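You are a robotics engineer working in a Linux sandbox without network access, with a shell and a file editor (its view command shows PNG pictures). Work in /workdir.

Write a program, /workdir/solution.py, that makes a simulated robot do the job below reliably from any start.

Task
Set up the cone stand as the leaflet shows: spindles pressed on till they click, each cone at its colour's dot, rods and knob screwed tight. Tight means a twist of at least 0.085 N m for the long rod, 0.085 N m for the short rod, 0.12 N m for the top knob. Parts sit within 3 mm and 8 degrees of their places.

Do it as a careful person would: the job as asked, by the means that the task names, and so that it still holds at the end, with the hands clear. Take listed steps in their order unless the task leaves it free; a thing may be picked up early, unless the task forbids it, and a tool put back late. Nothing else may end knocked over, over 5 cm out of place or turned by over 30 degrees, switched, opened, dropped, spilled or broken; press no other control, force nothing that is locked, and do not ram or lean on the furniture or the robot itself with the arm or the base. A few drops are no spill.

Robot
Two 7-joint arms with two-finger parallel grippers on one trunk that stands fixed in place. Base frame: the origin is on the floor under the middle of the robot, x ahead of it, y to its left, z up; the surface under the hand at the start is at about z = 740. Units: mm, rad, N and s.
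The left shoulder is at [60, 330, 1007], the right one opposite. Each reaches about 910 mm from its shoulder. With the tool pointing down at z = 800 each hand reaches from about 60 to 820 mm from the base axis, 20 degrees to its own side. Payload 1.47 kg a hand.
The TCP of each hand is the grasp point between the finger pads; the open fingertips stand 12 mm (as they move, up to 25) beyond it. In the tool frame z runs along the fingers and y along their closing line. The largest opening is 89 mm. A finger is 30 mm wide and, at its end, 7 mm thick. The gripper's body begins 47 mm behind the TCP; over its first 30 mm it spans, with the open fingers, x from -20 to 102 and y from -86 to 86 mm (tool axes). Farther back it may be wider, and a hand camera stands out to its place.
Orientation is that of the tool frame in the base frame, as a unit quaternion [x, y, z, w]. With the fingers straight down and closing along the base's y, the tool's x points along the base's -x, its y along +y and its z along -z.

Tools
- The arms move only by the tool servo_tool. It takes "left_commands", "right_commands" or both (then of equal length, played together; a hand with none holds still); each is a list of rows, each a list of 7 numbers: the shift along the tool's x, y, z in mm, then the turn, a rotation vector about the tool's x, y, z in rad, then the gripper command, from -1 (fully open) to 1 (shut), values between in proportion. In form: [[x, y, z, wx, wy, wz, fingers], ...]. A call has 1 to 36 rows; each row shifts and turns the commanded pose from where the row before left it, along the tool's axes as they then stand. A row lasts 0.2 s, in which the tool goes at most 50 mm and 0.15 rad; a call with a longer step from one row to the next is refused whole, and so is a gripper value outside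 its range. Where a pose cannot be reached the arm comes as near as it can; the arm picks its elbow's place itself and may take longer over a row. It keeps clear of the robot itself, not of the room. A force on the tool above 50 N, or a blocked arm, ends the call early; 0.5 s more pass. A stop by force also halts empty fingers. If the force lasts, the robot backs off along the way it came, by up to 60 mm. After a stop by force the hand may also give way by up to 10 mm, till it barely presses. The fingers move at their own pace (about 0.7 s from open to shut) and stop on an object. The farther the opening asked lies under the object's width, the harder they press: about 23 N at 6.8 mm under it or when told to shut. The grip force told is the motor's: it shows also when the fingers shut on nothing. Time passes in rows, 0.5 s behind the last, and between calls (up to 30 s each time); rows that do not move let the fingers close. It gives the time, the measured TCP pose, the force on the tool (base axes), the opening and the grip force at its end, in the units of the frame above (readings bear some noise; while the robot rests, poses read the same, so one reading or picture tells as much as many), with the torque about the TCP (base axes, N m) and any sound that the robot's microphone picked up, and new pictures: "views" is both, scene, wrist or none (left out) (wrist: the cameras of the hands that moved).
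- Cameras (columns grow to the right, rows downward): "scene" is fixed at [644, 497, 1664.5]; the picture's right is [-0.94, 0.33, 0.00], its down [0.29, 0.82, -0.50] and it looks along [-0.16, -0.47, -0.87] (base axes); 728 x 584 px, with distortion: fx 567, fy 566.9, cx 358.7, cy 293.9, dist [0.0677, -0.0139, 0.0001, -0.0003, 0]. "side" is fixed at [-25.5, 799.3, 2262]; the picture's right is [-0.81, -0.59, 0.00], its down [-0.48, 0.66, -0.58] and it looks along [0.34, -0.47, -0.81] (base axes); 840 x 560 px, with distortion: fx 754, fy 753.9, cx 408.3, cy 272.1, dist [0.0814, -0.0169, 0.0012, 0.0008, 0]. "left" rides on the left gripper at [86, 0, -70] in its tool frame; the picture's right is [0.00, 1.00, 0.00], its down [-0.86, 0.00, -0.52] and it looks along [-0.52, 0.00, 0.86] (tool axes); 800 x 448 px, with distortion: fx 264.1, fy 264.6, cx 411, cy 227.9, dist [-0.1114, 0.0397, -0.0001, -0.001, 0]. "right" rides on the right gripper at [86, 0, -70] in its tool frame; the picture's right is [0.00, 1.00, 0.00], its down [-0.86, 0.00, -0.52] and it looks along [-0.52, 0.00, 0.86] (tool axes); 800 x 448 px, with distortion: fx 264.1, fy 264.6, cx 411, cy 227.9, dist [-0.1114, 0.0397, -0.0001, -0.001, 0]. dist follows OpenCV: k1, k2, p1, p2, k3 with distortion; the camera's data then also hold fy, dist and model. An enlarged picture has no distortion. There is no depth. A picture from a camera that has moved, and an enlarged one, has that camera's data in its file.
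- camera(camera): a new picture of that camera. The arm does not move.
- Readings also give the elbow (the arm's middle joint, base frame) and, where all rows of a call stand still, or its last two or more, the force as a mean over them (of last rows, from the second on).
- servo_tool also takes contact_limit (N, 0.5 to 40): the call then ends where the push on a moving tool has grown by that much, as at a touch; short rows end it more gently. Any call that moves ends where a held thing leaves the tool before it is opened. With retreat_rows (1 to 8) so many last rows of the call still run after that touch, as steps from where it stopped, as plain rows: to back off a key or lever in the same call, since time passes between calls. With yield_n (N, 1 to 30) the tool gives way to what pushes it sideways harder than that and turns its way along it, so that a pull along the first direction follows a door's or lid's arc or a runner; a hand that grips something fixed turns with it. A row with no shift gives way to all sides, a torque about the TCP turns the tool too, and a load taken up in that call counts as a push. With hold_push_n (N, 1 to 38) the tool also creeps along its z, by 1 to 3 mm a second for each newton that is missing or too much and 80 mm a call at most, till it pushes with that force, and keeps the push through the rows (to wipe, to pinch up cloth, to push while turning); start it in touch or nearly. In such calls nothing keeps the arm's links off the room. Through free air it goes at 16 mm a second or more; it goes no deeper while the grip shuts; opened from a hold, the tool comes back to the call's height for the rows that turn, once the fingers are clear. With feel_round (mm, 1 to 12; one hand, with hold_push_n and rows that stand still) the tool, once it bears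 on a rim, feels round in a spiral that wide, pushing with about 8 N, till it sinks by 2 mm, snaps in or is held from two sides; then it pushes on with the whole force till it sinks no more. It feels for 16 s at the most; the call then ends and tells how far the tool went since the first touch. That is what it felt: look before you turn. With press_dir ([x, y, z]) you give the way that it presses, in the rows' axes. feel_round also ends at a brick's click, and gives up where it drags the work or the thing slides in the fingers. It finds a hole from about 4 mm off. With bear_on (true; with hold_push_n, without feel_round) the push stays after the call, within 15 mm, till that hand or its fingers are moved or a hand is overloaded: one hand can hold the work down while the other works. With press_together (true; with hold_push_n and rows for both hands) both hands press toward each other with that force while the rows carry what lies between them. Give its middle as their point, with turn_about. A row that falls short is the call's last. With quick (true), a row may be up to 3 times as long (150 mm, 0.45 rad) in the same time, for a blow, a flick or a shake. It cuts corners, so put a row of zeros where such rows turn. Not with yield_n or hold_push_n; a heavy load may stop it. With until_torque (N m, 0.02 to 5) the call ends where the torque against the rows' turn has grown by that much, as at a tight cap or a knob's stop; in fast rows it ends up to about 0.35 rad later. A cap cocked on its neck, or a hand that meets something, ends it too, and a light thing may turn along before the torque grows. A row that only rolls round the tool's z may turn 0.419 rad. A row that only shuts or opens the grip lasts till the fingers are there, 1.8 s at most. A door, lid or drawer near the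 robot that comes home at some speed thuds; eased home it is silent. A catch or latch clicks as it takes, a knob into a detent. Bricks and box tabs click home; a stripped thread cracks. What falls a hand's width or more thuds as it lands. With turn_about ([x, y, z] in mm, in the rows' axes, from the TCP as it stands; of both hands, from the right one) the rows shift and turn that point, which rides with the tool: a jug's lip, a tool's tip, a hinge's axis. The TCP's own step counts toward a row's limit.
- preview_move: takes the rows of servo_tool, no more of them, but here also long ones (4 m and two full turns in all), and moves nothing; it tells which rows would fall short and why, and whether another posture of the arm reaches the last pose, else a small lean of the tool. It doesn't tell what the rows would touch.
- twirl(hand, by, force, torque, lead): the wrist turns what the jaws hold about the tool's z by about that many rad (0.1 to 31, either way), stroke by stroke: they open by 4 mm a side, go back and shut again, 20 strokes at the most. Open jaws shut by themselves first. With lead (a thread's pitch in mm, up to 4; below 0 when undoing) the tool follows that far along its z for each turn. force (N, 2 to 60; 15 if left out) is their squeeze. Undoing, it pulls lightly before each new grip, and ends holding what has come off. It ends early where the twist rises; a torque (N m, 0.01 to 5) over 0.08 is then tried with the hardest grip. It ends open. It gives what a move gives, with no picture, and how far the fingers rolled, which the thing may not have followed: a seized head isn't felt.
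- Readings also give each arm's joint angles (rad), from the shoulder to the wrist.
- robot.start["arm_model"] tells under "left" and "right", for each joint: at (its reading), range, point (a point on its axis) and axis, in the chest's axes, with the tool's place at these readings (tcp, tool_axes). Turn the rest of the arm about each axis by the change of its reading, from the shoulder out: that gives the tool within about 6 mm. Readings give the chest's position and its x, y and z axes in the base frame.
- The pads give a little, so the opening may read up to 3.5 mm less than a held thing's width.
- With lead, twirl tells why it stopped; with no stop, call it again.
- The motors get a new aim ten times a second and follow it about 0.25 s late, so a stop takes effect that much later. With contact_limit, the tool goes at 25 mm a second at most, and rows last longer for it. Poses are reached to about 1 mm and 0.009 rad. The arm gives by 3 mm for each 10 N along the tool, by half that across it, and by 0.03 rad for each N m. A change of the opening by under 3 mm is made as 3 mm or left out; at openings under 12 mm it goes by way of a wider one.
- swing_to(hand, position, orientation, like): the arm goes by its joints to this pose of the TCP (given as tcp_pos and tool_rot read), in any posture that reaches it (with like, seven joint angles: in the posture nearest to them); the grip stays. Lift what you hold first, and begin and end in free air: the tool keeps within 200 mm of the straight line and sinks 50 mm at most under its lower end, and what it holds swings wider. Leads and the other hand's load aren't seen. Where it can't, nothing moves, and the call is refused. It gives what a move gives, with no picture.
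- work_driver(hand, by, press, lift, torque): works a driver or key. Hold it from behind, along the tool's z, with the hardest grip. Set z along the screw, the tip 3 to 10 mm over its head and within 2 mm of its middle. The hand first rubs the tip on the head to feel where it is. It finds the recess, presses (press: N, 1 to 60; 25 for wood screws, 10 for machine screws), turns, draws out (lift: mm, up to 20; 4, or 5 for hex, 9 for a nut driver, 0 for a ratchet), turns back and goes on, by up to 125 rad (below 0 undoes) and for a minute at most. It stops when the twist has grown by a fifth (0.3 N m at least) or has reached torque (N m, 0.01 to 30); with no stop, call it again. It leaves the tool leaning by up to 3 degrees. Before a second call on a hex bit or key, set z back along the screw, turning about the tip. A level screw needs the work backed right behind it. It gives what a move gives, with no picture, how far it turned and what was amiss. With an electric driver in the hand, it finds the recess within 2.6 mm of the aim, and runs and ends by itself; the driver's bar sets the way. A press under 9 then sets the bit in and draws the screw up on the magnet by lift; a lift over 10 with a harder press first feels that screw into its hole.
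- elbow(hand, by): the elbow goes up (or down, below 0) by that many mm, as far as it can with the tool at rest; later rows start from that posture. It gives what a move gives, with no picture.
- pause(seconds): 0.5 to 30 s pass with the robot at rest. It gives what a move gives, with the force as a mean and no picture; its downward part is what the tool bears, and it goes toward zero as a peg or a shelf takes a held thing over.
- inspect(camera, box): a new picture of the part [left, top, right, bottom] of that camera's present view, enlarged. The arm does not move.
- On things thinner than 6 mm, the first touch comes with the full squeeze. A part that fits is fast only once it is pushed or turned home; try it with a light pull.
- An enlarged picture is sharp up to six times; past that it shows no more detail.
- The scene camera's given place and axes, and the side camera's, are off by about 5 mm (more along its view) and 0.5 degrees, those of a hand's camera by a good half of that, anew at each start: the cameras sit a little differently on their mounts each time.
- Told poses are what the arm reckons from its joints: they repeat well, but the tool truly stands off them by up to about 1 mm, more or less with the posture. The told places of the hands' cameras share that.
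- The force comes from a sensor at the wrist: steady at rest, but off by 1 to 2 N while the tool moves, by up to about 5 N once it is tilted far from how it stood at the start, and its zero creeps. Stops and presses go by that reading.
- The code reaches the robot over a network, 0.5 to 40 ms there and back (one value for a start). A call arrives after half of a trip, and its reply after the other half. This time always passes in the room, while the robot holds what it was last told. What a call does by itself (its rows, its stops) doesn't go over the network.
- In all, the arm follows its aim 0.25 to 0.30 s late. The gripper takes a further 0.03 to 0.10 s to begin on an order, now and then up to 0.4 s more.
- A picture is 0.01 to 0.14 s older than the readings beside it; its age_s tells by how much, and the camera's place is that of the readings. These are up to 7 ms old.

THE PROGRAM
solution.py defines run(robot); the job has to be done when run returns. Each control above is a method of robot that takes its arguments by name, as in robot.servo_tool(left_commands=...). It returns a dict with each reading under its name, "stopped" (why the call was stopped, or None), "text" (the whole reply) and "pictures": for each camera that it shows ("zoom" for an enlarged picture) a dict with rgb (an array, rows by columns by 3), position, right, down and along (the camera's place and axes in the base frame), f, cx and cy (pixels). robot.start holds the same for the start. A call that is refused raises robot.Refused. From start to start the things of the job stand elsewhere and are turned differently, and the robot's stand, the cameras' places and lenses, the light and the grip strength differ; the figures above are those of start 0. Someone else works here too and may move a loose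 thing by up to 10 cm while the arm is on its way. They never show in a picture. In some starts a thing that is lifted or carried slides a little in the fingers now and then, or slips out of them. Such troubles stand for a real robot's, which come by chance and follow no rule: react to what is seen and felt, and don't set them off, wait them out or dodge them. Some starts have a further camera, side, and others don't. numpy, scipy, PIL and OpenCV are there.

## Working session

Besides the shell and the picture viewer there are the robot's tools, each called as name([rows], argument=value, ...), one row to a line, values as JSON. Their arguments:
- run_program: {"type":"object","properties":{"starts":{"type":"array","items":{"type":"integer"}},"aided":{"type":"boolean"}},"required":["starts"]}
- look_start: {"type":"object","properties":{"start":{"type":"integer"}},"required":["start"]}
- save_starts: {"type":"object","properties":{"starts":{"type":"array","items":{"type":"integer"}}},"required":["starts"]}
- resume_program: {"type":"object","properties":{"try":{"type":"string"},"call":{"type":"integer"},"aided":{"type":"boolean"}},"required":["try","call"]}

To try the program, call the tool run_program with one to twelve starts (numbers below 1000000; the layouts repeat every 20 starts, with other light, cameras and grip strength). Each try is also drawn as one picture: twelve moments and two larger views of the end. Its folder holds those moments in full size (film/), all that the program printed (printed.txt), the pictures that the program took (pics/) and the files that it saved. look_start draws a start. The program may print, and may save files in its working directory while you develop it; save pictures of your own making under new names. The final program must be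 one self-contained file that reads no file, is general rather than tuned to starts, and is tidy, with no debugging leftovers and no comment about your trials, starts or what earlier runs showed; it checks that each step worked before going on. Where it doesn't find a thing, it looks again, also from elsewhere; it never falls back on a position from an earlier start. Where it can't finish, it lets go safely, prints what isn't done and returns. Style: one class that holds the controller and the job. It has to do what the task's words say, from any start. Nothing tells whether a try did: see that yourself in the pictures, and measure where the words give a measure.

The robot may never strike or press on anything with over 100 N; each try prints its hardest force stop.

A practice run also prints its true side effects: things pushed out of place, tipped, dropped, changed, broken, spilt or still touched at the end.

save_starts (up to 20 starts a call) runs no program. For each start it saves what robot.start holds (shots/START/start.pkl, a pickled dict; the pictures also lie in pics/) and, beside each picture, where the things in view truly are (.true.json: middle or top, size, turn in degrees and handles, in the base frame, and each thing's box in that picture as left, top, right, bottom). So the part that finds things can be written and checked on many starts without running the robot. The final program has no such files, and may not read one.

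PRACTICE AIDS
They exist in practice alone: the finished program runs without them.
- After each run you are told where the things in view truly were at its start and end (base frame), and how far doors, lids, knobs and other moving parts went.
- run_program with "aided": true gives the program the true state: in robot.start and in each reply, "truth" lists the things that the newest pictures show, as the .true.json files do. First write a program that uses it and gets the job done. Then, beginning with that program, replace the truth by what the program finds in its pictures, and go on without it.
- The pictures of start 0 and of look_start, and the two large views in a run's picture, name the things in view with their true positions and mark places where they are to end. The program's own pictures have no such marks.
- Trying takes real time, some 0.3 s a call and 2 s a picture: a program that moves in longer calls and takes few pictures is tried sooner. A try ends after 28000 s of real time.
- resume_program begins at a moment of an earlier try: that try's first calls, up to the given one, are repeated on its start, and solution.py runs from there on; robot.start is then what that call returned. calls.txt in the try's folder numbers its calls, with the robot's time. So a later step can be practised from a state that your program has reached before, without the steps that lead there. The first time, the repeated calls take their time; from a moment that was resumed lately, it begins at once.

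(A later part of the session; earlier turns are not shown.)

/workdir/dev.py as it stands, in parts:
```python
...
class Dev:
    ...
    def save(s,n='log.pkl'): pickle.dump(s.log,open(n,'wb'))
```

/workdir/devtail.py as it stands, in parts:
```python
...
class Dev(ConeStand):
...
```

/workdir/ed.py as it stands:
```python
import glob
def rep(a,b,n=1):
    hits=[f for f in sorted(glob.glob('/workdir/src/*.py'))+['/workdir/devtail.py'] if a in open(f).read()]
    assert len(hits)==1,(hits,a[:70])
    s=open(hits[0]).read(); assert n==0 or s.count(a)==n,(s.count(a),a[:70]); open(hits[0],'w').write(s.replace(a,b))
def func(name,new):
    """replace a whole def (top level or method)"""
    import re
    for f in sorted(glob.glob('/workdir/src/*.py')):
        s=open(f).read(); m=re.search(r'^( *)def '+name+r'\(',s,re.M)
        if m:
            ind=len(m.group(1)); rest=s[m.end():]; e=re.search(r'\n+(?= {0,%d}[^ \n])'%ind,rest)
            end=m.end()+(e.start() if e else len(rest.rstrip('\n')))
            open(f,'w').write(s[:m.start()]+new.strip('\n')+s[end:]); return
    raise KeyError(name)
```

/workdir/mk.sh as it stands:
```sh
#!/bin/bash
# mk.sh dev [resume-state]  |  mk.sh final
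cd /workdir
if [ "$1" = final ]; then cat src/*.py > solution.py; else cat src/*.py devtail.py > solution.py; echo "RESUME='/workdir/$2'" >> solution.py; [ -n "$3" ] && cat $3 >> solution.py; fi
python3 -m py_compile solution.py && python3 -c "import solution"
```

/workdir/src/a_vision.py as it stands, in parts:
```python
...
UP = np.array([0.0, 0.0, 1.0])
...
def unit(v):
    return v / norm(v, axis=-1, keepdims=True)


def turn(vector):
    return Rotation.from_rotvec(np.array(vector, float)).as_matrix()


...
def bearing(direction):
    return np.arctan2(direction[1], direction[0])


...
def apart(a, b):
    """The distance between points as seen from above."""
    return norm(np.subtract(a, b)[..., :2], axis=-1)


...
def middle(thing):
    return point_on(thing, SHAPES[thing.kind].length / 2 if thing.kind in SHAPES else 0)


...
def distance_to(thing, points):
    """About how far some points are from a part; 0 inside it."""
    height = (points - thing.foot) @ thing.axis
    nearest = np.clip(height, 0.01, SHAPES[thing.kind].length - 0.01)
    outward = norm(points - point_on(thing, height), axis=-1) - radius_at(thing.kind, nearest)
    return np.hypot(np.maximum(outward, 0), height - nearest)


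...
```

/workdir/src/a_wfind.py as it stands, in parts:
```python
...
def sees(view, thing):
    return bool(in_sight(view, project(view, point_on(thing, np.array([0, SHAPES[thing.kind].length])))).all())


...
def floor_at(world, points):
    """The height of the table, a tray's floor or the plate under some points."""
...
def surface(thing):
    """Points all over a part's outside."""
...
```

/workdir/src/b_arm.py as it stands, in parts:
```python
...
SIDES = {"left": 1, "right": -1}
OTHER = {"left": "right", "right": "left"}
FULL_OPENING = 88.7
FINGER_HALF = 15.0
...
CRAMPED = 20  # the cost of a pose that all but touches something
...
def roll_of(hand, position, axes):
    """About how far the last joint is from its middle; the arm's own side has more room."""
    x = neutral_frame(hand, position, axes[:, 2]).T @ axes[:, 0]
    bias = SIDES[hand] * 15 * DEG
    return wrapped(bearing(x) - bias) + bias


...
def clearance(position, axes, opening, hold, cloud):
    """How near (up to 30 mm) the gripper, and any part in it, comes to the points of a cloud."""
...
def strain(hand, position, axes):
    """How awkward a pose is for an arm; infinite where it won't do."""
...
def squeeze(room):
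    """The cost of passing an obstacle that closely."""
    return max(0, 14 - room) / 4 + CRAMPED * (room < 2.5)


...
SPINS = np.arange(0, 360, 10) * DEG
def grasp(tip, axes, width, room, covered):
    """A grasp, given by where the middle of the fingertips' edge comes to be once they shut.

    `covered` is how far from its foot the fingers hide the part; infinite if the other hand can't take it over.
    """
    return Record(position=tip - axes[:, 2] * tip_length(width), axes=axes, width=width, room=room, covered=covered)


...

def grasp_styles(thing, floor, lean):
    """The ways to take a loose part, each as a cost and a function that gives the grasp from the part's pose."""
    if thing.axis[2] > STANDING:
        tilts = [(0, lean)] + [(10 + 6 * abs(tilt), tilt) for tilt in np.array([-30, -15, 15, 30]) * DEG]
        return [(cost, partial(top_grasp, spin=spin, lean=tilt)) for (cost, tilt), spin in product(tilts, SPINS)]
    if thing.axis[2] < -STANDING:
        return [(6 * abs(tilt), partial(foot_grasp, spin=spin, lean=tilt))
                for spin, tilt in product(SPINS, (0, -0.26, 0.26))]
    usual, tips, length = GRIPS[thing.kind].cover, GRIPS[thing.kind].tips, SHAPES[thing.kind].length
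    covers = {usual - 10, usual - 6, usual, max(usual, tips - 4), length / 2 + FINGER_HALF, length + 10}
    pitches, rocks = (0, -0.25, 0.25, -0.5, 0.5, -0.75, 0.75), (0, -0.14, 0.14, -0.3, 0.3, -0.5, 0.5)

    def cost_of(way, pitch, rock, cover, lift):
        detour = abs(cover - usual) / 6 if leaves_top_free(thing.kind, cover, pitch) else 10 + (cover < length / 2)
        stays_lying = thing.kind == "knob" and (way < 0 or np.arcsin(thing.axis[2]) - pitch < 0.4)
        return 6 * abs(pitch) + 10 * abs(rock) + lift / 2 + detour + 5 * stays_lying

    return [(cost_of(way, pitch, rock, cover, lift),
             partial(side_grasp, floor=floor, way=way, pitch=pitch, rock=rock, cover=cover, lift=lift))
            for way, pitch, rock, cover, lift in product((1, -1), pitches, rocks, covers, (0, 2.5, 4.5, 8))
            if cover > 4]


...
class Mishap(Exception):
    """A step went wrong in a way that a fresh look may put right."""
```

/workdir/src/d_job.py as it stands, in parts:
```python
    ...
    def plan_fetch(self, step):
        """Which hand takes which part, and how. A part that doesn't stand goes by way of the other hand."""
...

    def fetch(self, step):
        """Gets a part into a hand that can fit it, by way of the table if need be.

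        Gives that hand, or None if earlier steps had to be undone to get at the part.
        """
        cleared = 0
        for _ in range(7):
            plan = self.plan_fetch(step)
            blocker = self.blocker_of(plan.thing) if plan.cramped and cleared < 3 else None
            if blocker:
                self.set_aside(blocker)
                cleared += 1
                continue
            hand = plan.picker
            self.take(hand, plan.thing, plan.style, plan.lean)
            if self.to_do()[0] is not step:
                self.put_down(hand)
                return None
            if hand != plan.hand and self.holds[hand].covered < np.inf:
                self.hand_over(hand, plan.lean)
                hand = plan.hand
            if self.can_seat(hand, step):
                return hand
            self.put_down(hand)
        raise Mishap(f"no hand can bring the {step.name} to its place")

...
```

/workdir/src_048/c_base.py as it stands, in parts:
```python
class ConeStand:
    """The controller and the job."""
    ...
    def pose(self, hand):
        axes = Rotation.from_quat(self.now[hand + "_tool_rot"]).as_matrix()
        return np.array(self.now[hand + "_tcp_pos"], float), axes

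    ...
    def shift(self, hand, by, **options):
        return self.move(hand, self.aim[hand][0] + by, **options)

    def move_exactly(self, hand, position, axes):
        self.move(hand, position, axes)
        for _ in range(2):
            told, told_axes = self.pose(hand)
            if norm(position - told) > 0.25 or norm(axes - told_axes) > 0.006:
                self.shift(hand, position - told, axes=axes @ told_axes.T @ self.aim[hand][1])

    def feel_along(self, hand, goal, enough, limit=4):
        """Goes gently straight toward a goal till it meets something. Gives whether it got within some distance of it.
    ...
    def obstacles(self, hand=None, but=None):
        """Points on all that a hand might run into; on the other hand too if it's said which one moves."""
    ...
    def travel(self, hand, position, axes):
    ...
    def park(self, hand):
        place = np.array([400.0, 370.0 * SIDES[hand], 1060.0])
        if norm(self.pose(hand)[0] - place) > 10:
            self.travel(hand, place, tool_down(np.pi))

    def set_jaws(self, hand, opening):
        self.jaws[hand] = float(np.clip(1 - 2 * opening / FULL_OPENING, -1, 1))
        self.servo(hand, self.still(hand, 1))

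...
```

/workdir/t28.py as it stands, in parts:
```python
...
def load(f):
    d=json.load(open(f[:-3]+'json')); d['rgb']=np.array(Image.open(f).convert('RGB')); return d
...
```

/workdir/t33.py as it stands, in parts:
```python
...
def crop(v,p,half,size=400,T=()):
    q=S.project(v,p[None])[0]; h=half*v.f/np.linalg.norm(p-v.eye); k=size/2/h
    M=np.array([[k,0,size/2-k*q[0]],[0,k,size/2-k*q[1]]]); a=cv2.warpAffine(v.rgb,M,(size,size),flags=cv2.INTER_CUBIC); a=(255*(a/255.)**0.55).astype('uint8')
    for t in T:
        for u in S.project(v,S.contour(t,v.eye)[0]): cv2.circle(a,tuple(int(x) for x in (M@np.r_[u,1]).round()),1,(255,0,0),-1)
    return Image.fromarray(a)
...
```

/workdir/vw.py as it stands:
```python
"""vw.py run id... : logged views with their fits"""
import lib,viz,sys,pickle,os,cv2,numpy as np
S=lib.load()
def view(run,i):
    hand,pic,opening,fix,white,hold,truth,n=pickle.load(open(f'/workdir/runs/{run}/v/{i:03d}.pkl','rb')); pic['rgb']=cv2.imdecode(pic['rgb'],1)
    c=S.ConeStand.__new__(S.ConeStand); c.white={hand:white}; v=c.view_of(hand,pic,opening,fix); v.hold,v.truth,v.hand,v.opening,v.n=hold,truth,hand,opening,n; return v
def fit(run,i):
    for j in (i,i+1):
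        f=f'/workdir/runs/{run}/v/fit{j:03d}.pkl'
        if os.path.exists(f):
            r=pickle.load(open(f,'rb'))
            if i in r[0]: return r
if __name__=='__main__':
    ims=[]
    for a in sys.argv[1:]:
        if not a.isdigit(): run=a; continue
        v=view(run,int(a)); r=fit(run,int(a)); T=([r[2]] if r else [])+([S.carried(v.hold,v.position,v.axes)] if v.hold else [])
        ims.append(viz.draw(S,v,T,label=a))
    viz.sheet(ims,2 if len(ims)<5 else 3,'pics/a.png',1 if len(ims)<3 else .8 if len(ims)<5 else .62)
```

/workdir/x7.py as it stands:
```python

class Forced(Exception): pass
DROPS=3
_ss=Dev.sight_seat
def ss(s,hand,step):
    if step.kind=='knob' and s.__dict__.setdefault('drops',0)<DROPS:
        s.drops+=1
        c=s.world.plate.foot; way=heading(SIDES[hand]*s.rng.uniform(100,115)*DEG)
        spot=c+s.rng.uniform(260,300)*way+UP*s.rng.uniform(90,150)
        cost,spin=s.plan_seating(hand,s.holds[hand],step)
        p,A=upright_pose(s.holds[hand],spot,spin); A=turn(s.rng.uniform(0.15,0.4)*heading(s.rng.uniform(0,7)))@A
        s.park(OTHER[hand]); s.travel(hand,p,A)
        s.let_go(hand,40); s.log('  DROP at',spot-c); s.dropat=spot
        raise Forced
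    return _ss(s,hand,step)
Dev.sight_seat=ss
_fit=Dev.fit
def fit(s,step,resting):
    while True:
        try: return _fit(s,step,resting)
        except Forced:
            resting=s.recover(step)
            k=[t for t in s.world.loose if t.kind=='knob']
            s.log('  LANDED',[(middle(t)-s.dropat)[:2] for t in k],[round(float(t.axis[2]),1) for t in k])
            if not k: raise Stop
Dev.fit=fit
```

```bash
cd /workdir && W=170 ./lg 050_start11 930 1110 | grep -v "swing" | cut -c1-170 | head -30; grep -n "def easel_points" -A14 src/*.py; sed -n 1,60p devtail.py
```

```text
  settle knob [121] play 0.0 d [-0.1 -0.3 -0. ] axis [-0.0,-0.0,1.0] score 0.81 
933 servo r [354.0,-253.8,825.5] F [-1.2,-0.3,0.1] Tz 0.01 o 46.1 j 0.077 t 1272
934 servo r [353.6,-253.7,772.6] F [-1.1,0.3,0.3] Tz 0.01 o 46.1 j 0.08 t 1276 cont=5
935 servo r [353.5,-253.7,772.6] F [-1.2,0.3,0.1] Tz 0.01 o 27.6 j 0.08 t 1277
936 servo r [353.7,-253.7,802.1] F [-1.4,-0.3,-0.2] Tz 0.01 o 27.6 j 0.077 t 1279 cont=6
940 servo r [495.8,-161.4,987.1] F [-1.4,0.5,0.0] Tz -0.07 o 33.2 j -0.831 t 1284 heard: thud
  DROP at [   0.  -181.5  195. ]
===== recover 940
  settle knob [123,124] play 1.5 d [ 2.8 -0.1 -0.4] axis [-0.14,0.04,0.99] score 0.23 
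===== survey 951
  plate [506.5 -35.5 753.3] -0.006 trays 2 walls 2
    knob  [ 670.8 -139.   749.8] [-0.63,0.72,0.3] 0.72 
  LANDED [array([158.5, 84.5])] [0.3]
===== 1079 knob real 791 
  plan right left [ 670.8 -139.   749.8] [-0.63,0.72,0.3] cost inf {} lean 0 CRAMPED
  set_aside ring  [506.5 -35.5 911.1]
1083 servo l [400.3,370.4,1060.1] F [-0.1,0.7,-0.6] Tz 0.0 o 39.6 j -0.113 t 1446
  settle ring [151] play 0.0 d [-0.1 -0.7  0. ] axis [-0.0,-0.0,1.0] score 0.87 
1089 servo l [506.6,-37.6,991.2] F [-0.6,0.9,-0.8] Tz 0.0 o 39.6 j 0.0 t 1453
1090 servo l [506.4,-35.6,991.2] F [-0.3,0.2,-0.8] Tz 0.0 o 39.6 j -0.007 t 1454
1091 servo l [506.8,-36.7,991.4] F [-0.3,0.5,-0.9] Tz -0.01 o 39.6 j -0.003 t 1455
1092 servo l [506.7,-36.8,941.6] F [-0.2,0.4,-0.6] Tz 0.0 o 39.6 j -0.003 t 1458 cont=5
1093 servo l [506.7,-36.7,941.8] F [-0.4,0.7,-0.5] Tz 0.0 o 22.0 j -0.003 t 1459
1094 servo l [506.0,-36.4,980.2] F [-0.5,0.6,-1.2] Tz -0.01 o 22.0 j -0.002 t 1462 cont=6
  put_down
1101 servo l [426.6,204.4,776.6] F [-0.4,0.8,0.5] Tz 0.0 o 22.0 j -0.009 t 1472 cont=4 STOP 10 (left hand): the force on the 
1102 servo l [426.6,204.4,776.6] F [-0.3,0.5,-0.6] Tz 0.0 o 37.9 j -0.009 t 1473
1103 servo l [426.4,204.2,836.6] F [-0.4,0.5,-0.7] Tz -0.01 o 37.9 j -0.014 t 1475
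  plan right left [ 670.8 -139.   749.8] [-0.63,0.72,0.3] cost inf {} lean 0 CRAMPED
!!!!! MISHAP 1103 the knob is out of reach
src/a_wfind.py:67:def easel_points(outline, table):
src/a_wfind.py-68-    """Points all over a board that leans back within an outline, as the leaflet does, and down its sides."""
src/a_wfind.py-69-    corners = cv2.approxPolyDP(outline, 8, True)[:, 0]
src/a_wfind.py-70-    sides = np.roll(corners, -1, axis=0) - corners
src/a_wfind.py-71-    front = sides[np.argmax(abs(sides[:, 1]) * (corners[:, 0] + sides[:, 0] / 2 <= outline[:, 0].mean()))]
src/a_wfind.py-72-    back = unit(np.array([front[1], -front[0]]) * np.sign(front[1]))
src/a_wfind.py-73-    edge = np.vstack([np.linspace(a, b, int(norm(b - a) / 10) + 2) for a, b in zip(outline, np.roll(outline, 1, 0))])
src/a_wfind.py-74-    face = [spot for spot in outline.mean(axis=0) + grid(400, 10)[:, :2] if inside(outline, spot) > 0]
src/a_wfind.py-75-    spots = np.vstack([edge] + face)
src/a_wfind.py-76-    tops = np.minimum(10 + EASEL_SLOPE * (spots @ back - (edge @ back).min()), EASEL_HEIGHT)
src/a_wfind.py-77-    skirts = [[*spot, height] for spot, top in zip(edge, tops) for height in np.arange(0, top, 12)]
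src/a_wfind.py-78-    return np.vstack([np.c_[spots, tops], skirts]) + UP * table
src/a_wfind.py-79-
src/a_wfind.py-80-
src/a_wfind.py-81-def resting_poses(kind, rarity):


import pickle,time,zlib,traceback,sys,os
np.set_printoptions(precision=1,suppress=True,linewidth=200)
_settle=settle; _slid=has_slid; LIMIT=999; DROP=None; AGAIN=False
class Stop(Exception): pass
class Dev(ConeStand):
    def __init__(s,robot):
        s.n=0; s.f=open('log.txt','w'); s.views=0; os.makedirs('v',exist_ok=True); os.makedirs('st',exist_ok=True); s.truth=None; s.t0=time.time(); s.count=0; s.again=False
        s.rng=np.random.default_rng(zlib.crc32(str(robot.start['left_joint angles']).encode())); s.dropped=set(); s.drop_in=None
        if robot.start['clock']>0:
            s.robot=robot; s.__dict__.update(min((pickle.load(open('/workdir/runs/'+f.replace('/workdir/','').replace('runs/','').replace(':','/st/')+('' if f.endswith('pkl') else '.pkl'),'rb')) for f in RESUME.split(',')),key=lambda d:sum(np.linalg.norm(d['aim'][h][0]-robot.start[h+'_tcp_pos']) for h in SIDES))); s.now=dict(robot.start); s.clicked=False; s.again=s.again or AGAIN
            if not hasattr(s.world,'easel'): s.world.easel=np.vstack([easel_points(w,740) for w in s.world.walls])
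            s.steps=[p for p in s.world.plate.parts if p.name not in [t.name for t in s.steps]]+s.steps
            for k in ('pegs','blocked'): vars(s.world).setdefault(k,[])
            for t in s.world.loose+list(s.world.plate.parts)+s.steps+[s.world.plate]+s.world.mistaken: vars(t).setdefault('shown',WHOLE); vars(t).setdefault('play',0.)
        else: super().__init__(robot)
        global settle,has_slid
        def logged(views,thing,play,hinge=None):
            r=_settle(views,thing,play,hinge)
            if len(views)<3 and hasattr(views[0],'id'):
                s.log('  settle',thing.kind,[v.id for v in views],'play',play,'d',r.foot-thing.foot,'axis',np.round(r.axis,2).tolist(),'score %.2f'%r.score,r.colour or '')
                pickle.dump(([v.id for v in views],thing,r,play),open(f'v/fit{views[-1].id:03d}.pkl','wb'))
            return r
        settle=logged
    def log(s,*a): print(*a,file=s.f,flush=True)
    def call(s,tool,**k):
        try: r=super().call(tool,**k)
        except s.robot.Refused as e: s.log('REFUSED',tool,str(e)[:200]); raise
        s.n+=1
        if 'truth' in r and tool in('inspect','camera'): s.truth=r['truth']
        for h in [h for h in SIDES if h+'_commands' in k or k.get('hand')==h]:
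            ex=[l[:200 if tool=='twirl' else 48] for l in r['text'].split('\n') if l and not l.startswith(('left_','right_','clock','chest')) and 'joints allow' not in l]
            opt=[f'{a[:4]}={b}' for a,b in k.items() if a in('contact_limit','hold_push_n','feel_round','until_torque')]
            s.log(s.n,tool[:5],h[0],r[h+'_tcp_pos'],'F',r[h+'_ft_force'],'Tz',r[h+'_ft_torque'][2],'o',r[h+'_opening'],'j',np.round(r[h+'_joint angles'],1).tolist() if tool=='swing_to' else r[h+'_joint angles'][6],'t',round(r['clock']),*opt,*ex)
        return r
    def view_of(s,hand,picture,opening,fix):
        v=super().view_of(hand,picture,opening,fix); s.views+=1; v.id=s.views
        pic=dict(picture); pic['rgb']=cv2.imencode('.png',picture['rgb'])[1]
        pickle.dump((hand,pic,opening,fix,s.white[hand],s.holds[hand],s.truth,s.n),open(f'v/{v.id:03d}.pkl','wb'))
        hold=s.holds[hand]
        if hold and s.truth:
            th=carried(hold,v.position,v.axes); T=[e for e in s.truth if hold.kind in e['name'].split()[-1] and np.linalg.norm(middle(th)-e['centre'])<40]
            for e in T: s.log('  HOLD',v.id,hold.kind,'true-believed (tool)',v.axes.T@(e['centre']-middle(th)),'tilt',e['tilt'],round(angle(th.axis,UP)/DEG))
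        return v
    def snapshot(s,again):
        pickle.dump({**{k:getattr(s,k) for k in 'lens fix white jaws aim holds world steps n views'.split()},'again':again},open(f'st/{s.n}.pkl','wb'))
    def fit(s,step,resting):
        if s.again: s.again=False; raise Mishap('resumed')
        if step.name!=getattr(s,'last',None): s.count+=1; s.last=step.name
        if s.count>LIMIT: raise Stop
        s.snapshot(False); s.log('=====',s.n,step.name,'real %.0f'%(time.time()-s.t0),'RESTING %s'%(resting.foot-s.seat_of(step)) if resting else '')
        try: super().fit(step,resting)
        except ValueError: s.log('!!!!! MISHAP',traceback.format_exc()); raise
    def sight_seat(s,hand,step):
        if DROP and DROP(s,step) and step.name not in s.dropped: s.dropped.add(step.name); s.drop_in=int(s.rng.integers(0,3))
        try: return super().sight_seat(hand,step)
        finally: s.drop_in=None
    def swing_arm(s,hand,stop):
        if s.drop_in is not None and s.holds[hand]:
```

```bash
cd /workdir && cat > t36.py <<'E'
import vw,t33,numpy as np,pickle,lib
from PIL import Image
S=vw.S
import sys
sys.modules['__main__'].__dict__.update({k:getattr(S,k) for k in ['Record']})
d=pickle.load(open('runs/050_start11/st/1079.pkl','rb'))
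w=d['world']; k=[t for t in w.loose if t.kind=='knob'][0]
print(k.foot,k.axis,S.middle(k),'dist to easel',S.distance_to(k,w.easel).min())
near=w.easel[S.apart(w.easel,S.middle(k))<30]; print(near[near[:,2]<765].round(0))
p=S.middle(k)
im=Image.new('RGB',(1600,400)); n=0
for i in range(125,151):
    v=vw.view('050_start11',i)
    if S.sees(v,k) and n<4: im.paste(t33.crop(v,p,70,T=[k]),(n*400,0)); n+=1
im.save('pics/a.png')
E
OMP_NUM_THREADS=1 python t36.py
```

```text
[ 670.78 -139.05  749.79] [-0.63  0.72  0.3 ] [ 665.15 -132.55  752.46] dist to easel 0.0
[[ 678. -153.  751.]
 [ 677. -143.  751.]
 [ 677. -134.  751.]
 [ 676. -124.  751.]
 [ 676. -114.  751.]
 [ 675. -105.  751.]
 [ 677. -129.  752.]
 [ 677. -119.  753.]
 [ 677. -109.  754.]
 [ 678. -153.  739.]
 [ 677. -143.  739.]
 [ 677. -134.  739.]
 [ 676. -124.  739.]
 [ 676. -114.  739.]
 [ 675. -105.  739.]]
```

View /workdir/pics/a.png

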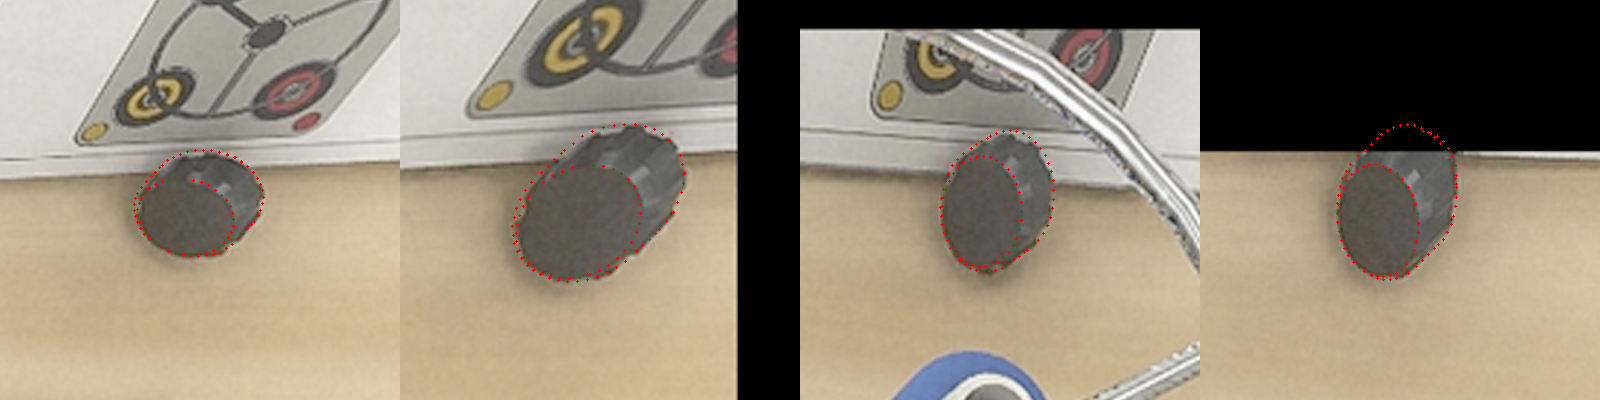

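```bash
cd /workdir && python - <<'E'
from ed import rep, func
rep('''def grasp_styles(thing, floor, lean):''','''def pinches(thing, floor, way):
    """Makeshift grasps of a part's outline, with the fingers' faces along a direction; each with its cost."""
    sides, found = surface(thing) @ np.cross(way, UP), []
    width = np.ptp(sides)
    centre = middle(thing) + np.cross(way, UP) * (sides.min() + width / 2 - middle(thing) @ np.cross(way, UP))
    for along, pitch, offset in product((way, -way), np.arange(-3, 4) / 4, range(-12, 13, 2)):
        axes = np.c_[along, np.cross(along, UP), -UP] @ turn([0, pitch, 0])
        tip = np.r_[(centre + way * offset)[:2], floor + 1.5 + FINGER_HALF * abs(np.sin(pitch))]
        bite = min(FINGER_HALF - abs((tip - centre) @ axes[:, 0]), (tip - centre) @ axes[:, 2], 8)
        if bite > 1 and width + 14 < FULL_OPENING:
            found.append((3 * abs(pitch) - bite / 2, grasp(tip, axes, width, width + 14, np.inf)))
    return found


def grasp_styles(thing, floor, lean):''')
rep('''    def fetch(self, step):''','''    def drag_out(self, thing):
        """Draws a part that lies too near the leaflet for a proper grasp away from it, over the table."""
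        easel, cloud = self.world.easel, self.obstacles(but=thing)
        way = unit((middle(thing) - easel[apart(easel, middle(thing)) < 80].mean(axis=0)) * [1, 1, 0])
        options = [(cost + strain(hand, grip.position, grip.axes) + squeeze(room), hand, grip)
                   for cost, grip in pinches(thing, float(floor_at(self.world, middle(thing))), way)
                   if (room := clearance(grip.position, grip.axes, grip.room, None, cloud)) > 3 for hand in SIDES]
        cost, hand, grip = min(options + [(np.inf, None, None)], key=lambda option: option[0])
        if cost == np.inf:
            raise Mishap(f"the {thing.kind} is out of reach")
        self.park(OTHER[hand])
        self.set_jaws(hand, grip.room)
        self.travel(hand, grip.position - 60 * grip.axes[:, 2], grip.axes)
        self.move_exactly(hand, grip.position - 45 * grip.axes[:, 2], grip.axes)
        self.feel_along(hand, grip.position, 3)
        self.set_jaws(hand, 0)
        self.feel_along(hand, self.pose(hand)[0] + 40 * way + UP, 15, limit=6)
        self.set_jaws(hand, grip.room)
        self.shift(hand, 60 * UP, step=15)
        raise Mishap(f"the {thing.kind} had to be drawn away from the leaflet")

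    def fetch(self, step):''')
rep('''            plan = self.plan_fetch(step)
            blocker = self''','''            plan = self.plan_fetch(step)
            if plan.style is None and distance_to(plan.thing, self.world.easel).min(initial=99) < 25:
                self.drag_out(plan.thing)
            blocker = self''')
E
awk 'length>120' src/*.py; ./mk.sh dev "050_start11:1079" x8.py
```

```text
(no output)
```

resume_program(try="050_start11", call=1079)

```text
start 11: the program ran to its end; ended at 2863 s after 1174 calls; force stops 0; side effects: none; picture: runs/056_start11/film.png
truly, at the start (base frame, mm): cone stand base middle [507.0, -35.0, 752.0], turned -90.0 degrees; cone pad middle [355.0, 362.0, 750.0], turned -90.0 degrees; cone holder middle [440.0, 350.0, 763.0], turned -5.0 degrees; yellow thread cone middle [477.0, -359.0, 793.0], turned -95.0 degrees; cone pad middle [355.0, 284.0, 750.0], turned -90.0 degrees; cone holder middle [589.0, 303.0, 757.0], turned -172.0 degrees; red thread cone middle [599.0, -192.0, 787.0], turned 64.0 degrees; cone pad middle [355.0, 206.0, 750.0], turned -90.0 degrees; cone holder middle [465.0, 214.0, 763.0], turned 174.0 degrees; green thread cone middle [471.0, -437.0, 793.0], turned -95.0 degrees; cone pad middle [355.0, 128.0, 750.0], turned -90.0 degrees; cone holder middle [435.0, 128.0, 763.0], turned -90.0 degrees; blue thread cone middle [483.0, -282.0, 793.0], turned -95.0 degrees; thread guide ring middle [330.0, -379.0, 755.0], turned -95.0 degrees; cone spindle middle [505.0, 362.0, 775.0], turned -90.0 degrees; cone spindle middle [497.0, 255.0, 752.0], turned -36.0 degrees
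truly, at the end (base frame, mm): cone stand base middle [507.0, -35.0, 752.0], turned -90.0 degrees; cone pad middle [457.0, 14.0, 758.0], turned 140.0 degrees; cone holder middle [458.0, 14.0, 783.0], turned -45.0 degrees; yellow thread cone middle [458.0, 12.0, 810.0], turned -104.0 degrees; cone pad middle [556.0, 13.0, 758.0], turned -120.0 degrees; cone holder middle [555.0, -84.0, 783.0], turned 143.0 degrees; red thread cone middle [459.0, -83.0, 810.0], turned 63.0 degrees; cone pad middle [555.0, -84.0, 758.0], turned -61.0 degrees; cone holder middle [458.0, -84.0, 783.0], turned 154.0 degrees; green thread cone middle [556.0, 13.0, 810.0], turned 175.0 degrees; cone pad middle [458.0, -84.0, 758.0], turned -150.0 degrees; cone holder middle [556.0, 14.0, 783.0], turned -109.0 degrees; blue thread cone middle [556.0, -85.0, 810.0], turned -7.0 degrees; thread guide ring middle [507.0, -35.0, 920.0], turned -91.0 degrees; cone spindle middle [555.0, -84.0, 783.0], turned -130.0 degrees; cone spindle middle [457.0, -84.0, 783.0], turned 114.0 degrees
Trouble: the knob is out of reach.
Trouble: the knob is out of reach.
Trouble: the knob is out of reach.
Trouble: the knob is out of reach.
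Trouble: the knob had to be drawn away from the leaflet.
Trouble: the knob didn't stand and had to be tipped over.
Trouble: the knob didn't stand and had to be tipped over.
The cone stand is set up.
calls 2253 views 363 real 1019
```

```bash
cd /workdir && W=170 ./lg 056_start11 | grep -v "swing\|settle\|=====\|plate \[" | cut -c1-160 | head -64
```

```text
  plan right left [ 670.8 -139.   749.8] [-0.63,0.72,0.3] cost inf {} lean 0 CRAMPED
!!!!! MISHAP 1079 the knob is out of reach
    knob  [ 670.9 -138.9  749.6] [-0.65,0.7,0.3] 0.75 
  plan right left [ 670.9 -138.9  749.6] [-0.65,0.7,0.3] cost inf {} lean 0 CRAMPED
!!!!! MISHAP 1219 the knob is out of reach
    knob  [ 670.9 -139.   749.7] [-0.63,0.71,0.3] 0.77 
  plan right left [ 670.9 -139.   749.7] [-0.63,0.71,0.3] cost inf {} lean 0 CRAMPED
!!!!! MISHAP 1359 the knob is out of reach
    knob  [ 670.8 -139.   749.8] [-0.63,0.72,0.3] 0.76 
  plan right left [ 670.8 -139.   749.8] [-0.63,0.72,0.3] cost inf {} lean 0 CRAMPED
!!!!! MISHAP 1499 the knob is out of reach
    knob  [ 670.9 -138.9  749.5] [-0.64,0.71,0.3] 0.75 
  plan right left [ 670.9 -138.9  749.5] [-0.64,0.71,0.3] cost inf {} lean 0 CRAMPED
1643 servo l [400.2,369.9,1060.1] F [-0.9,1.1,-0.7] Tz -0.01 o 41.6 j -0.112 t 2075
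1650 servo l [640.0,-133.7,812.2] F [-0.2,1.7,-0.7] Tz -0.08 o 41.6 j -2.243 t 2085
1651 servo l [640.0,-133.8,812.3] F [-0.4,1.8,-0.6] Tz -0.08 o 41.6 j -2.243 t 2085
1652 servo l [640.0,-133.6,812.2] F [-0.7,1.8,-0.5] Tz -0.08 o 41.6 j -2.241 t 2086
1653 servo l [651.2,-132.9,769.6] F [-0.3,1.9,-0.4] Tz -0.08 o 41.6 j -2.244 t 2089 cont=4
1654 servo l [651.0,-132.9,769.3] F [-0.6,1.8,-0.2] Tz -0.08 o 27.6 j -2.244 t 2090
1655 servo l [611.0,-135.7,770.7] F [0.5,1.3,0.7] Tz -0.11 o 27.6 j -2.173 t 2093 cont=6
1656 servo l [610.9,-135.7,770.6] F [0.6,1.2,0.2] Tz -0.11 o 41.2 j -2.169 t 2094
1657 servo l [610.6,-136.2,830.3] F [-0.6,1.8,-0.4] Tz -0.09 o 41.2 j -2.185 t 2096
!!!!! MISHAP 1657 the knob had to be drawn away from the leaflet
    knob  [ 632.6 -142.9  749.1] [-0.58,0.73,0.35] 0.85 
  plan right left [ 632.6 -142.9  749.1] [-0.58,0.73,0.35] cost 18.3 {'floor': 739.32,'way': -1.0,'pitch': 0.0,'rock': 0.0,'cover': 24.0,'lift': 0.0,'narrow': 0
1804 servo r [562.2,-436.0,967.2] F [-2.2,1.1,-0.5] Tz -0.05 o 42.4 j -0.035 t 2264
1810 servo r [580.0,-173.5,853.9] F [-1.6,0.8,-1.1] Tz 0.0 o 42.4 j 1.185 t 2271
1812 servo r [627.3,-135.8,828.8] F [-1.0,0.8,-0.5] Tz -0.01 o 42.4 j 1.225 t 2272
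1813 servo r [626.8,-136.3,828.4] F [-1.4,0.6,-0.7] Tz -0.01 o 42.4 j 1.223 t 2274
1816 servo r [628.1,-137.0,829.5] F [-1.7,0.8,-0.9] Tz 0.0 o 42.4 j 1.239 t 2277
1817 servo r [629.1,-136.3,829.2] F [-1.7,0.9,-0.9] Tz 0.0 o 42.4 j 1.246 t 2277
1818 servo r [627.6,-135.8,829.3] F [-1.8,0.8,-0.9] Tz 0.0 o 42.4 j 1.248 t 2278
1819 servo r [628.0,-135.9,766.5] F [-1.4,1.2,-0.2] Tz 0.0 o 42.4 j 1.246 t 2282 cont=5
1820 servo r [627.9,-135.9,766.4] F [-1.3,1.0,-0.2] Tz 0.0 o 27.6 j 1.246 t 2283
1821 servo r [627.9,-136.0,796.2] F [-1.8,0.8,-1.2] Tz -0.01 o 27.6 j 1.246 t 2285 cont=6
  put_down
1830 servo r [437.0,167.6,774.1] F [-1.9,0.9,0.6] Tz -0.04 o 27.6 j 2.176 t 2301 cont=4 STOP 8 (right hand): the force on the 
1831 servo r [436.9,167.6,774.0] F [-1.7,1.0,-0.1] Tz -0.04 o 43.5 j 2.176 t 2302
1832 servo r [436.9,167.5,833.6] F [-1.8,1.6,-0.2] Tz -0.09 o 43.5 j 2.091 t 2303
!!!!! MISHAP 1832 the knob didn't stand and had to be tipped over
    knob  [464.9 163.3 755.8] [-0.84,0.43,0.34] 0.79 
  plan right left [464.9 163.3 755.8] [-0.84,0.43,0.34] cost 13.0 {'floor': 745.32,'way': 1.0,'pitch': -0.25,'rock': 0.0,'cover': 28.0,'lift': 0.0,'narrow': 0.0
1973 servo r [561.6,-435.5,967.6] F [-1.5,1.8,-0.6] Tz -0.12 o 43.5 j -0.065 t 2468
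1983 servo r [404.7,126.9,859.7] F [-2.0,1.8,-0.2] Tz -0.02 o 43.5 j -1.45 t 2481
1985 servo r [437.2,177.8,836.0] F [-1.2,1.7,-0.2] Tz -0.03 o 43.5 j -1.468 t 2482
1986 servo r [437.1,177.0,835.6] F [-2.0,1.7,-0.5] Tz -0.03 o 43.5 j -1.468 t 2483
1989 servo r [437.3,178.7,834.6] F [-1.2,1.6,-0.3] Tz -0.03 o 43.5 j -1.445 t 2486
1990 servo r [438.3,179.0,833.3] F [-1.8,1.5,-0.3] Tz -0.01 o 43.5 j -1.447 t 2486
1991 servo r [437.5,178.6,835.0] F [-1.7,1.0,-0.4] Tz 0.0 o 43.5 j -1.445 t 2487
1992 servo r [451.1,171.1,775.9] F [-2.1,1.8,-0.3] Tz -0.01 o 43.5 j -1.431 t 2491 cont=5
1993 servo r [451.1,170.9,775.7] F [-2.0,1.5,-0.3] Tz -0.01 o 27.6 j -1.431 t 2492
1994 servo r [450.6,170.9,805.4] F [-1.7,1.1,-0.4] Tz -0.01 o 27.6 j -1.447 t 2494 cont=6
  put_down
1999 servo r [435.4,148.1,774.0] F [-1.9,1.1,-0.2] Tz -0.03 o 27.6 j 2.204 t 2507 cont=4 STOP 8 (right hand): the force on the 
2000 servo r [435.4,148.0,774.0] F [-1.8,1.3,-0.4] Tz -0.06 o 43.5 j 2.204 t 2508
2001 servo r [435.4,147.5,833.5] F [-1.8,1.7,-0.8] Tz -0.1 o 43.5 j 2.117 t 2509
!!!!! MISHAP 2001 the knob didn't stand and had to be tipped over
    knob  [442.8 144.8 745.9] [-0.0,0.0,1.0] 0.82 
  plan right right [442.8 144.8 745.9] [-0.0,0.0,1.0] cost 0.0 {'spin': 4.01,'lean': 0.0,'narrow': 0.0} lean 0 
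2142 servo r [562.0,-436.1,967.1] F [-1.9,1.5,-0.5] Tz -0.09 o 46.3 j -0.063 t 2676
2152 servo r [443.7,144.6,825.7] F [-1.8,1.3,-0.9] Tz -0.01 o 46.3 j 0.031 t 2688
2153 servo r [443.2,145.7,825.8] F [-1.9,1.5,-0.8] Tz 0.0 o 46.3 j 0.033 t 2688
2154 servo r [443.8,144.9,825.6] F [-1.6,1.2,-0.6] Tz 0.0 o 46.3 j 0.031 t 2689
2155 servo r [443.9,144.3,774.1] F [-1.6,1.2,-0.7] Tz 0.0 o 46.3 j 0.017 t 2692 cont=5
```

```bash
cd /workdir && cat > t37.py <<'E'
import vw,numpy as np,pickle,lib,sys
S=vw.S
np.set_printoptions(precision=1,suppress=True)
sys.modules['__main__'].__dict__.update({k:getattr(S,k) for k in ['Record']})
d=pickle.load(open('runs/050_start11/st/1079.pkl','rb'))
c=S.ConeStand.__new__(S.ConeStand); c.__dict__.update(d)
w=d['world']; k=[t for t in w.loose if t.kind=='knob'][0]
easel=w.easel; cloud=c.obstacles(but=k)
way=S.unit((S.middle(k)-easel[S.apart(easel,S.middle(k))<80].mean(axis=0))*[1,1,0]); print(way,np.degrees(S.bearing(way)))
for cost,g in S.pinches(k,739.3,way):
    r=S.clearance(g.position,g.axes,g.room,None,cloud); re=S.clearance(g.position,g.axes,g.room,None,easel)
    if re>1: print('%.1f'%cost,g.position,'x',g.axes[:,0].round(2).tolist(),'room %.1f easel %.1f'%(r,re),[round(S.strain(h,g.position,g.axes),1) for h in S.SIDES],[round(S.roll_of(h,g.position,g.axes),1) for h in S.SIDES])
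E
OMP_NUM_THREADS=1 python t37.py
```

```text
[-1.   0.1 -0. ] 172.0173828053201
0.4 [ 652.4 -129.7  769.3] x [-0.72, 0.1, -0.68] room 0.0 easel 1.9 [np.float64(2.0), np.float64(2.3)] [np.float64(2.6), np.float64(-2.6)]
1.0 [ 650.4 -129.4  769.3] x [-0.72, 0.1, -0.68] room 0.0 easel 3.3 [np.float64(2.0), np.float64(2.2)] [np.float64(2.6), np.float64(-2.6)]
1.7 [ 648.4 -129.1  769.3] x [-0.72, 0.1, -0.68] room 0.0 easel 4.7 [np.float64(2.0), np.float64(2.2)] [np.float64(2.6), np.float64(-2.6)]
0.5 [ 649.5 -129.3  769.9] x [-0.87, 0.12, -0.48] room 0.0 easel 1.9 [np.float64(1.3), inf] [np.float64(2.6), np.float64(-2.7)]
1.0 [ 647.5 -129.   769.9] x [-0.87, 0.12, -0.48] room 0.0 easel 2.8 [np.float64(1.4), inf] [np.float64(2.6), np.float64(-2.7)]
-0.9 [ 649.3 -129.2  768.7] x [-0.96, 0.13, -0.25] room 0.0 easel 2.0 [np.float64(1.2), inf] [np.float64(2.6), np.float64(-2.7)]
0.0 [ 647.3 -129.   768.7] x [-0.96, 0.13, -0.25] room 0.0 easel 3.9 [np.float64(1.1), inf] [np.float64(2.6), np.float64(-2.7)]
-1.5 [ 653.4 -129.8  765.8] x [-0.99, 0.14, 0.0] room 0.0 easel 2.9 [inf, inf] [np.float64(2.6), np.float64(-2.7)]
0.5 [ 649.5 -129.3  769.9] x [0.87, -0.12, 0.48] room 0.0 easel 1.9 [np.float64(0.4), np.float64(1.8)] [np.float64(-0.5), np.float64(0.5)]
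1.0 [ 647.5 -129.   769.9] x [0.87, -0.12, 0.48] room 0.0 easel 2.8 [np.float64(0.4), np.float64(1.8)] [np.float64(-0.5), np.float64(0.5)]
0.4 [ 652.4 -129.7  769.3] x [0.72, -0.1, 0.68] room 0.0 easel 1.9 [np.float64(1.1), np.float64(1.3)] [np.float64(-0.6), np.float64(0.5)]
1.0 [ 650.4 -129.4  769.3] x [0.72, -0.1, 0.68] room 0.0 easel 3.3 [np.float64(1.1), np.float64(1.3)] [np.float64(-0.6), np.float64(0.5)]
1.7 [ 648.4 -129.1  769.3] x [0.72, -0.1, 0.68] room 0.0 easel 4.7 [np.float64(1.1), np.float64(1.3)] [np.float64(-0.6), np.float64(0.5)]
```

```bash
cd /workdir && python - <<'E'
from ed import rep, func
func("pinches",'''
def pinches(thing, floor):
    """Makeshift grasps of a part's outline from all sides, each with its cost."""
    found, points = [], surface(thing) - middle(thing)
    for along, pitch, offset in product(map(heading, SPINS), np.arange(-3, 4) / 4, range(-12, 13, 2)):
        axes = np.c_[along, np.cross(along, UP), -UP] @ turn([0, pitch, 0])
        sides, tip = points @ axes[:, 1], middle(thing) + along * offset
        tip[2] = floor + 1.5 + FINGER_HALF * abs(np.sin(pitch))
        beside, _, beyond = (tip - middle(thing)) @ axes
        bite, width = min(FINGER_HALF - abs(beside), beyond, 8), np.ptp(sides)
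        if bite > 1 and width + 14 < FULL_OPENING:
            tip += axes[:, 1] * (sides.min() + width / 2)
            found.append((3 * abs(pitch) - bite / 2, grasp(tip, axes, width, width + 14, np.inf)))
    return found
''')
func("drag_out",'''
    def drag_out(self, thing):
        """Draws a part away from the leaflet, over the table, if the fingers can at least pinch it."""
        easel, cloud, place = self.world.easel, self.obstacles(but=thing), middle(thing)
        way = unit((place - easel[apart(easel, place) < 80].mean(axis=0)) * [1, 1, 0])
        options = [(cost + strain(hand, grip.position, grip.axes) + squeeze(room), hand, grip)
                   for cost, grip in pinches(thing, float(floor_at(self.world, place)))
                   if (room := clearance(grip.position, grip.axes, grip.room, None, cloud)) > 3 for hand in SIDES]
        cost, hand, grip = min(options + [(np.inf, None, None)], key=lambda option: option[0])
        if cost == np.inf:
            return
        self.park(OTHER[hand])
        self.set_jaws(hand, grip.room)
        self.travel(hand, grip.position - 60 * grip.axes[:, 2], grip.axes)
        self.move_exactly(hand, grip.position - 45 * grip.axes[:, 2], grip.axes)
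        self.feel_along(hand, grip.position, 3)
        self.set_jaws(hand, 0)
        self.feel_along(hand, self.pose(hand)[0] + 30 * way + UP, 15, limit=4)
        self.set_jaws(hand, grip.room)
        self.feel_along(hand, self.pose(hand)[0] - 60 * grip.axes[:, 2], 15)
        raise Mishap(f"the {thing.kind} had to be drawn away from the leaflet")
''')
E
cat > t37.py <<'E'
import vw,numpy as np,pickle,lib,sys,time
S=vw.S
np.set_printoptions(precision=1,suppress=True)
sys.modules['__main__'].__dict__.update({k:getattr(S,k) for k in ['Record']})
d=pickle.load(open('runs/050_start11/st/1079.pkl','rb'))
c=S.ConeStand.__new__(S.ConeStand); c.__dict__.update(d)
w=d['world']; k=[t for t in w.loose if t.kind=='knob'][0]
easel=w.easel; cloud=c.obstacles(but=k); t0=time.time()
O=[]
for cost,g in S.pinches(k,739.3):
    r=S.clearance(g.position,g.axes,g.room,None,cloud)
    if r>3: O+=[(cost+S.strain(h,g.position,g.axes)+S.squeeze(r),h,r,g) for h in S.SIDES]
print(time.time()-t0,len(O))
way=np.array([-1,.14,0])
for cst,h,r,g in sorted(O,key=lambda o:o[0])[:12]: print('%.1f'%cst,h,g.position,g.axes[:,0].round(2).tolist(),'room %.1f'%r,'after drag %.1f'%S.clearance(g.position+30*way,g.axes,g.room,None,cloud),'above %.1f'%S.clearance(g.position-60*g.axes[:,2],g.axes,g.room,None,cloud))
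E
cat lib.py | head -20; ./mk.sh dev "050_start11:1079" x8.py; OMP_NUM_THREADS=1 python t37.py
```

```text
import types,pickle,numpy as np,glob
np.set_printoptions(precision=2,suppress=True,linewidth=200)
def load(extra=''):
    S=types.ModuleType('S'); exec(compile(''.join(open(f).read() for f in sorted(glob.glob('/workdir/src/*.py')))+extra,'src','exec'),S.__dict__); return S
def views(S,run,fix=None):
    c=S.ConeStand.__new__(S.ConeStand)
    if fix is None:
        X,D=pickle.load(open('/workdir/cal1.pkl','rb')); fix={h:X[h]*[1,1,1,.01,.01,.01] for h in X}
    c.fix=fix
    return [c.view_of(*e) for e in pickle.load(open(f'/workdir/runs/{run}/log.pkl','rb'))]
import json
def truth(n):
    out={}
    for f in glob.glob(f'/workdir/shots/{n%20}/pics/*.true.json'):
        for e in json.load(open(f))['things']: out[(e['name'],tuple(e['centre']))]=e
    return list(out.values())
def survey(S,run):
    fix,foot,yaw=pickle.load(open(f'/workdir/runs/{run}/cal.pkl','rb')); V=views(S,run,fix); tags,tr=pickle.load(open(f'/workdir/runs/{run}/tags.pkl','rb'))
    p=S.part('plate',foot,yaw=yaw)
    for h in S.SIDES:
5.933449029922485 38
2.5 left [ 651.  -131.6  768.7] [-0.97, 0.0, -0.25] room 3.9 after drag 0.0 above 18.3
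2.7 left [ 651.2 -134.2  770. ] [0.86, 0.15, 0.48] room 3.5 after drag 0.0 above 12.0
2.8 left [ 649.  -131.6  768.7] [-0.97, 0.0, -0.25] room 5.8 after drag 0.0 above 16.7
3.0 left [ 649.2 -134.5  770. ] [0.86, 0.15, 0.48] room 4.5 after drag 0.0 above 10.8
3.2 left [ 647.  -131.6  768.7] [-0.97, 0.0, -0.25] room 7.8 after drag 0.0 above 15.2
3.3 left [ 647.3 -134.9  770. ] [0.86, 0.15, 0.48] room 5.2 after drag 0.0 above 9.1
3.4 left [ 651.2 -134.2  770. ] [-0.86, -0.15, -0.48] room 3.5 after drag 0.0 above 12.0
3.5 left [ 651.  -134.2  768.8] [-0.95, -0.17, -0.25] room 3.0 after drag 0.0 above 25.5
3.7 left [ 649.2 -134.5  770. ] [-0.86, -0.15, -0.48] room 4.5 after drag 0.0 above 10.8
3.9 left [ 649.1 -134.6  768.8] [-0.95, -0.17, -0.25] room 4.9 after drag 0.0 above 24.4
4.0 left [ 647.3 -134.9  770. ] [-0.86, -0.15, -0.48] room 5.2 after drag 0.0 above 9.1
4.2 left [ 647.1 -134.9  768.8] [-0.95, -0.17, -0.25] room 6.9 after drag 0.0 above 23.4
```

```bash
cd /workdir && python - <<'E'
from ed import rep, func
func("drag_out",'''
    def drag_out(self, thing):
        """Draws a part away from the leaflet, over the table, if the fingers can at least pinch it."""
        easel, cloud, place = self.world.easel, self.obstacles(but=thing), middle(thing)
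        way = unit((place - easel[apart(easel, place) < 80].mean(axis=0)) * [1, 1, 0])
        shifts = [25 * way + aside * np.cross(way, UP) + UP for aside in (0, -25, 25, -50, 50)]

        def tightness(grip, shift):
            return squeeze(clearance(grip.position + shift, grip.axes, grip.room, None, cloud) - 0.5)

        grips = [(cost + tightness(grip, 0), grip) for cost, grip in pinches(thing, float(floor_at(self.world, place)))]
        options = [(cost + strain(hand, grip.position, grip.axes) + tightness(grip, shift), hand, grip, shift)
                   for cost, grip in grips if cost < CRAMPED for hand, shift in product(SIDES, shifts)]
        cost, hand, grip, shift = min(options + [(CRAMPED, None, None, None)], key=lambda option: option[0])
        if hand is None:
            return
        self.park(OTHER[hand])
        self.set_jaws(hand, grip.room)
        self.travel(hand, grip.position - 60 * grip.axes[:, 2], grip.axes)
        self.move_exactly(hand, grip.position - 45 * grip.axes[:, 2], grip.axes)
        self.feel_along(hand, grip.position, 3)
        self.set_jaws(hand, 0)
        self.feel_along(hand, self.pose(hand)[0] + shift, 10)
        self.set_jaws(hand, grip.room)
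        self.feel_along(hand, self.pose(hand)[0] - 40 * grip.axes[:, 2], 10)
        raise Mishap(f"the {thing.kind} had to be drawn away from the leaflet")
''')
rep("found.append((3 * abs(pitch) - bite / 2, grasp","found.append((3 * abs(pitch) + (8 - bite) / 2, grasp")
rep("        cost, hand, grip, shift = min(options + [(CRAMPED","        _, hand, grip, shift = min(options + [(CRAMPED")
E
awk 'length>120' src/*.py; ./mk.sh dev "050_start11:1079" x8.py
```

```text
(no output)
```

resume_program(try="050_start11", call=1079)

```text
start 11: the program ran to its end; ended at 2008 s after 444 calls; force stops 0; side effects: none; picture: runs/057_start11/film.png
truly, at the start (base frame, mm): cone stand base middle [507.0, -35.0, 752.0], turned -90.0 degrees; cone pad middle [355.0, 362.0, 750.0], turned -90.0 degrees; cone holder middle [440.0, 350.0, 763.0], turned -5.0 degrees; yellow thread cone middle [477.0, -359.0, 793.0], turned -95.0 degrees; cone pad middle [355.0, 284.0, 750.0], turned -90.0 degrees; cone holder middle [589.0, 303.0, 757.0], turned -172.0 degrees; red thread cone middle [599.0, -192.0, 787.0], turned 64.0 degrees; cone pad middle [355.0, 206.0, 750.0], turned -90.0 degrees; cone holder middle [465.0, 214.0, 763.0], turned 174.0 degrees; green thread cone middle [471.0, -437.0, 793.0], turned -95.0 degrees; cone pad middle [355.0, 128.0, 750.0], turned -90.0 degrees; cone holder middle [435.0, 128.0, 763.0], turned -90.0 degrees; blue thread cone middle [483.0, -282.0, 793.0], turned -95.0 degrees; thread guide ring middle [330.0, -379.0, 755.0], turned -95.0 degrees; cone spindle middle [505.0, 362.0, 775.0], turned -90.0 degrees; cone spindle middle [497.0, 255.0, 752.0], turned -36.0 degrees
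truly, at the end (base frame, mm): cone stand base middle [507.0, -35.0, 752.0], turned -90.0 degrees; cone pad middle [457.0, 14.0, 758.0], turned 140.0 degrees; yellow thread cone middle [458.0, 12.0, 810.0], turned -104.0 degrees; cone pad middle [556.0, 13.0, 758.0], turned -120.0 degrees; red thread cone middle [459.0, -83.0, 810.0], turned 63.0 degrees; cone pad middle [555.0, -84.0, 758.0], turned -60.0 degrees; cone holder middle [458.0, -84.0, 783.0], turned 154.0 degrees; green thread cone middle [556.0, 13.0, 810.0], turned 175.0 degrees; cone pad middle [458.0, -84.0, 758.0], turned -150.0 degrees; blue thread cone middle [555.0, -84.0, 810.0], turned -5.0 degrees; thread guide ring middle [506.0, -35.0, 920.0], turned -91.0 degrees; cone spindle middle [457.0, -84.0, 783.0], turned 114.0 degrees; long rod middle [507.0, -35.0, 807.0], turned -75.0 degrees; short rod middle [507.0, -35.0, 894.0], turned -95.0 degrees; top knob middle [507.0, -35.0, 938.0], turned 33.0 degrees; cone tray middle [381.0, -313.0, 747.0], turned -95.0 degrees
Trouble: the knob had to be drawn away from the leaflet.
Trouble: the knob didn't stand and had to be tipped over.
The cone stand is set up.
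calls 1523 views 216 real 464
```

```bash
cd /workdir && sed -e 's/^DROPS=3/DROPS=2/' x7.py > x9.py && cat >> x9.py <<'E'
_pd=Dev.put_down
E
./mk.sh dev "050_start6:1486" x9.py
```

```text
(no output)
```

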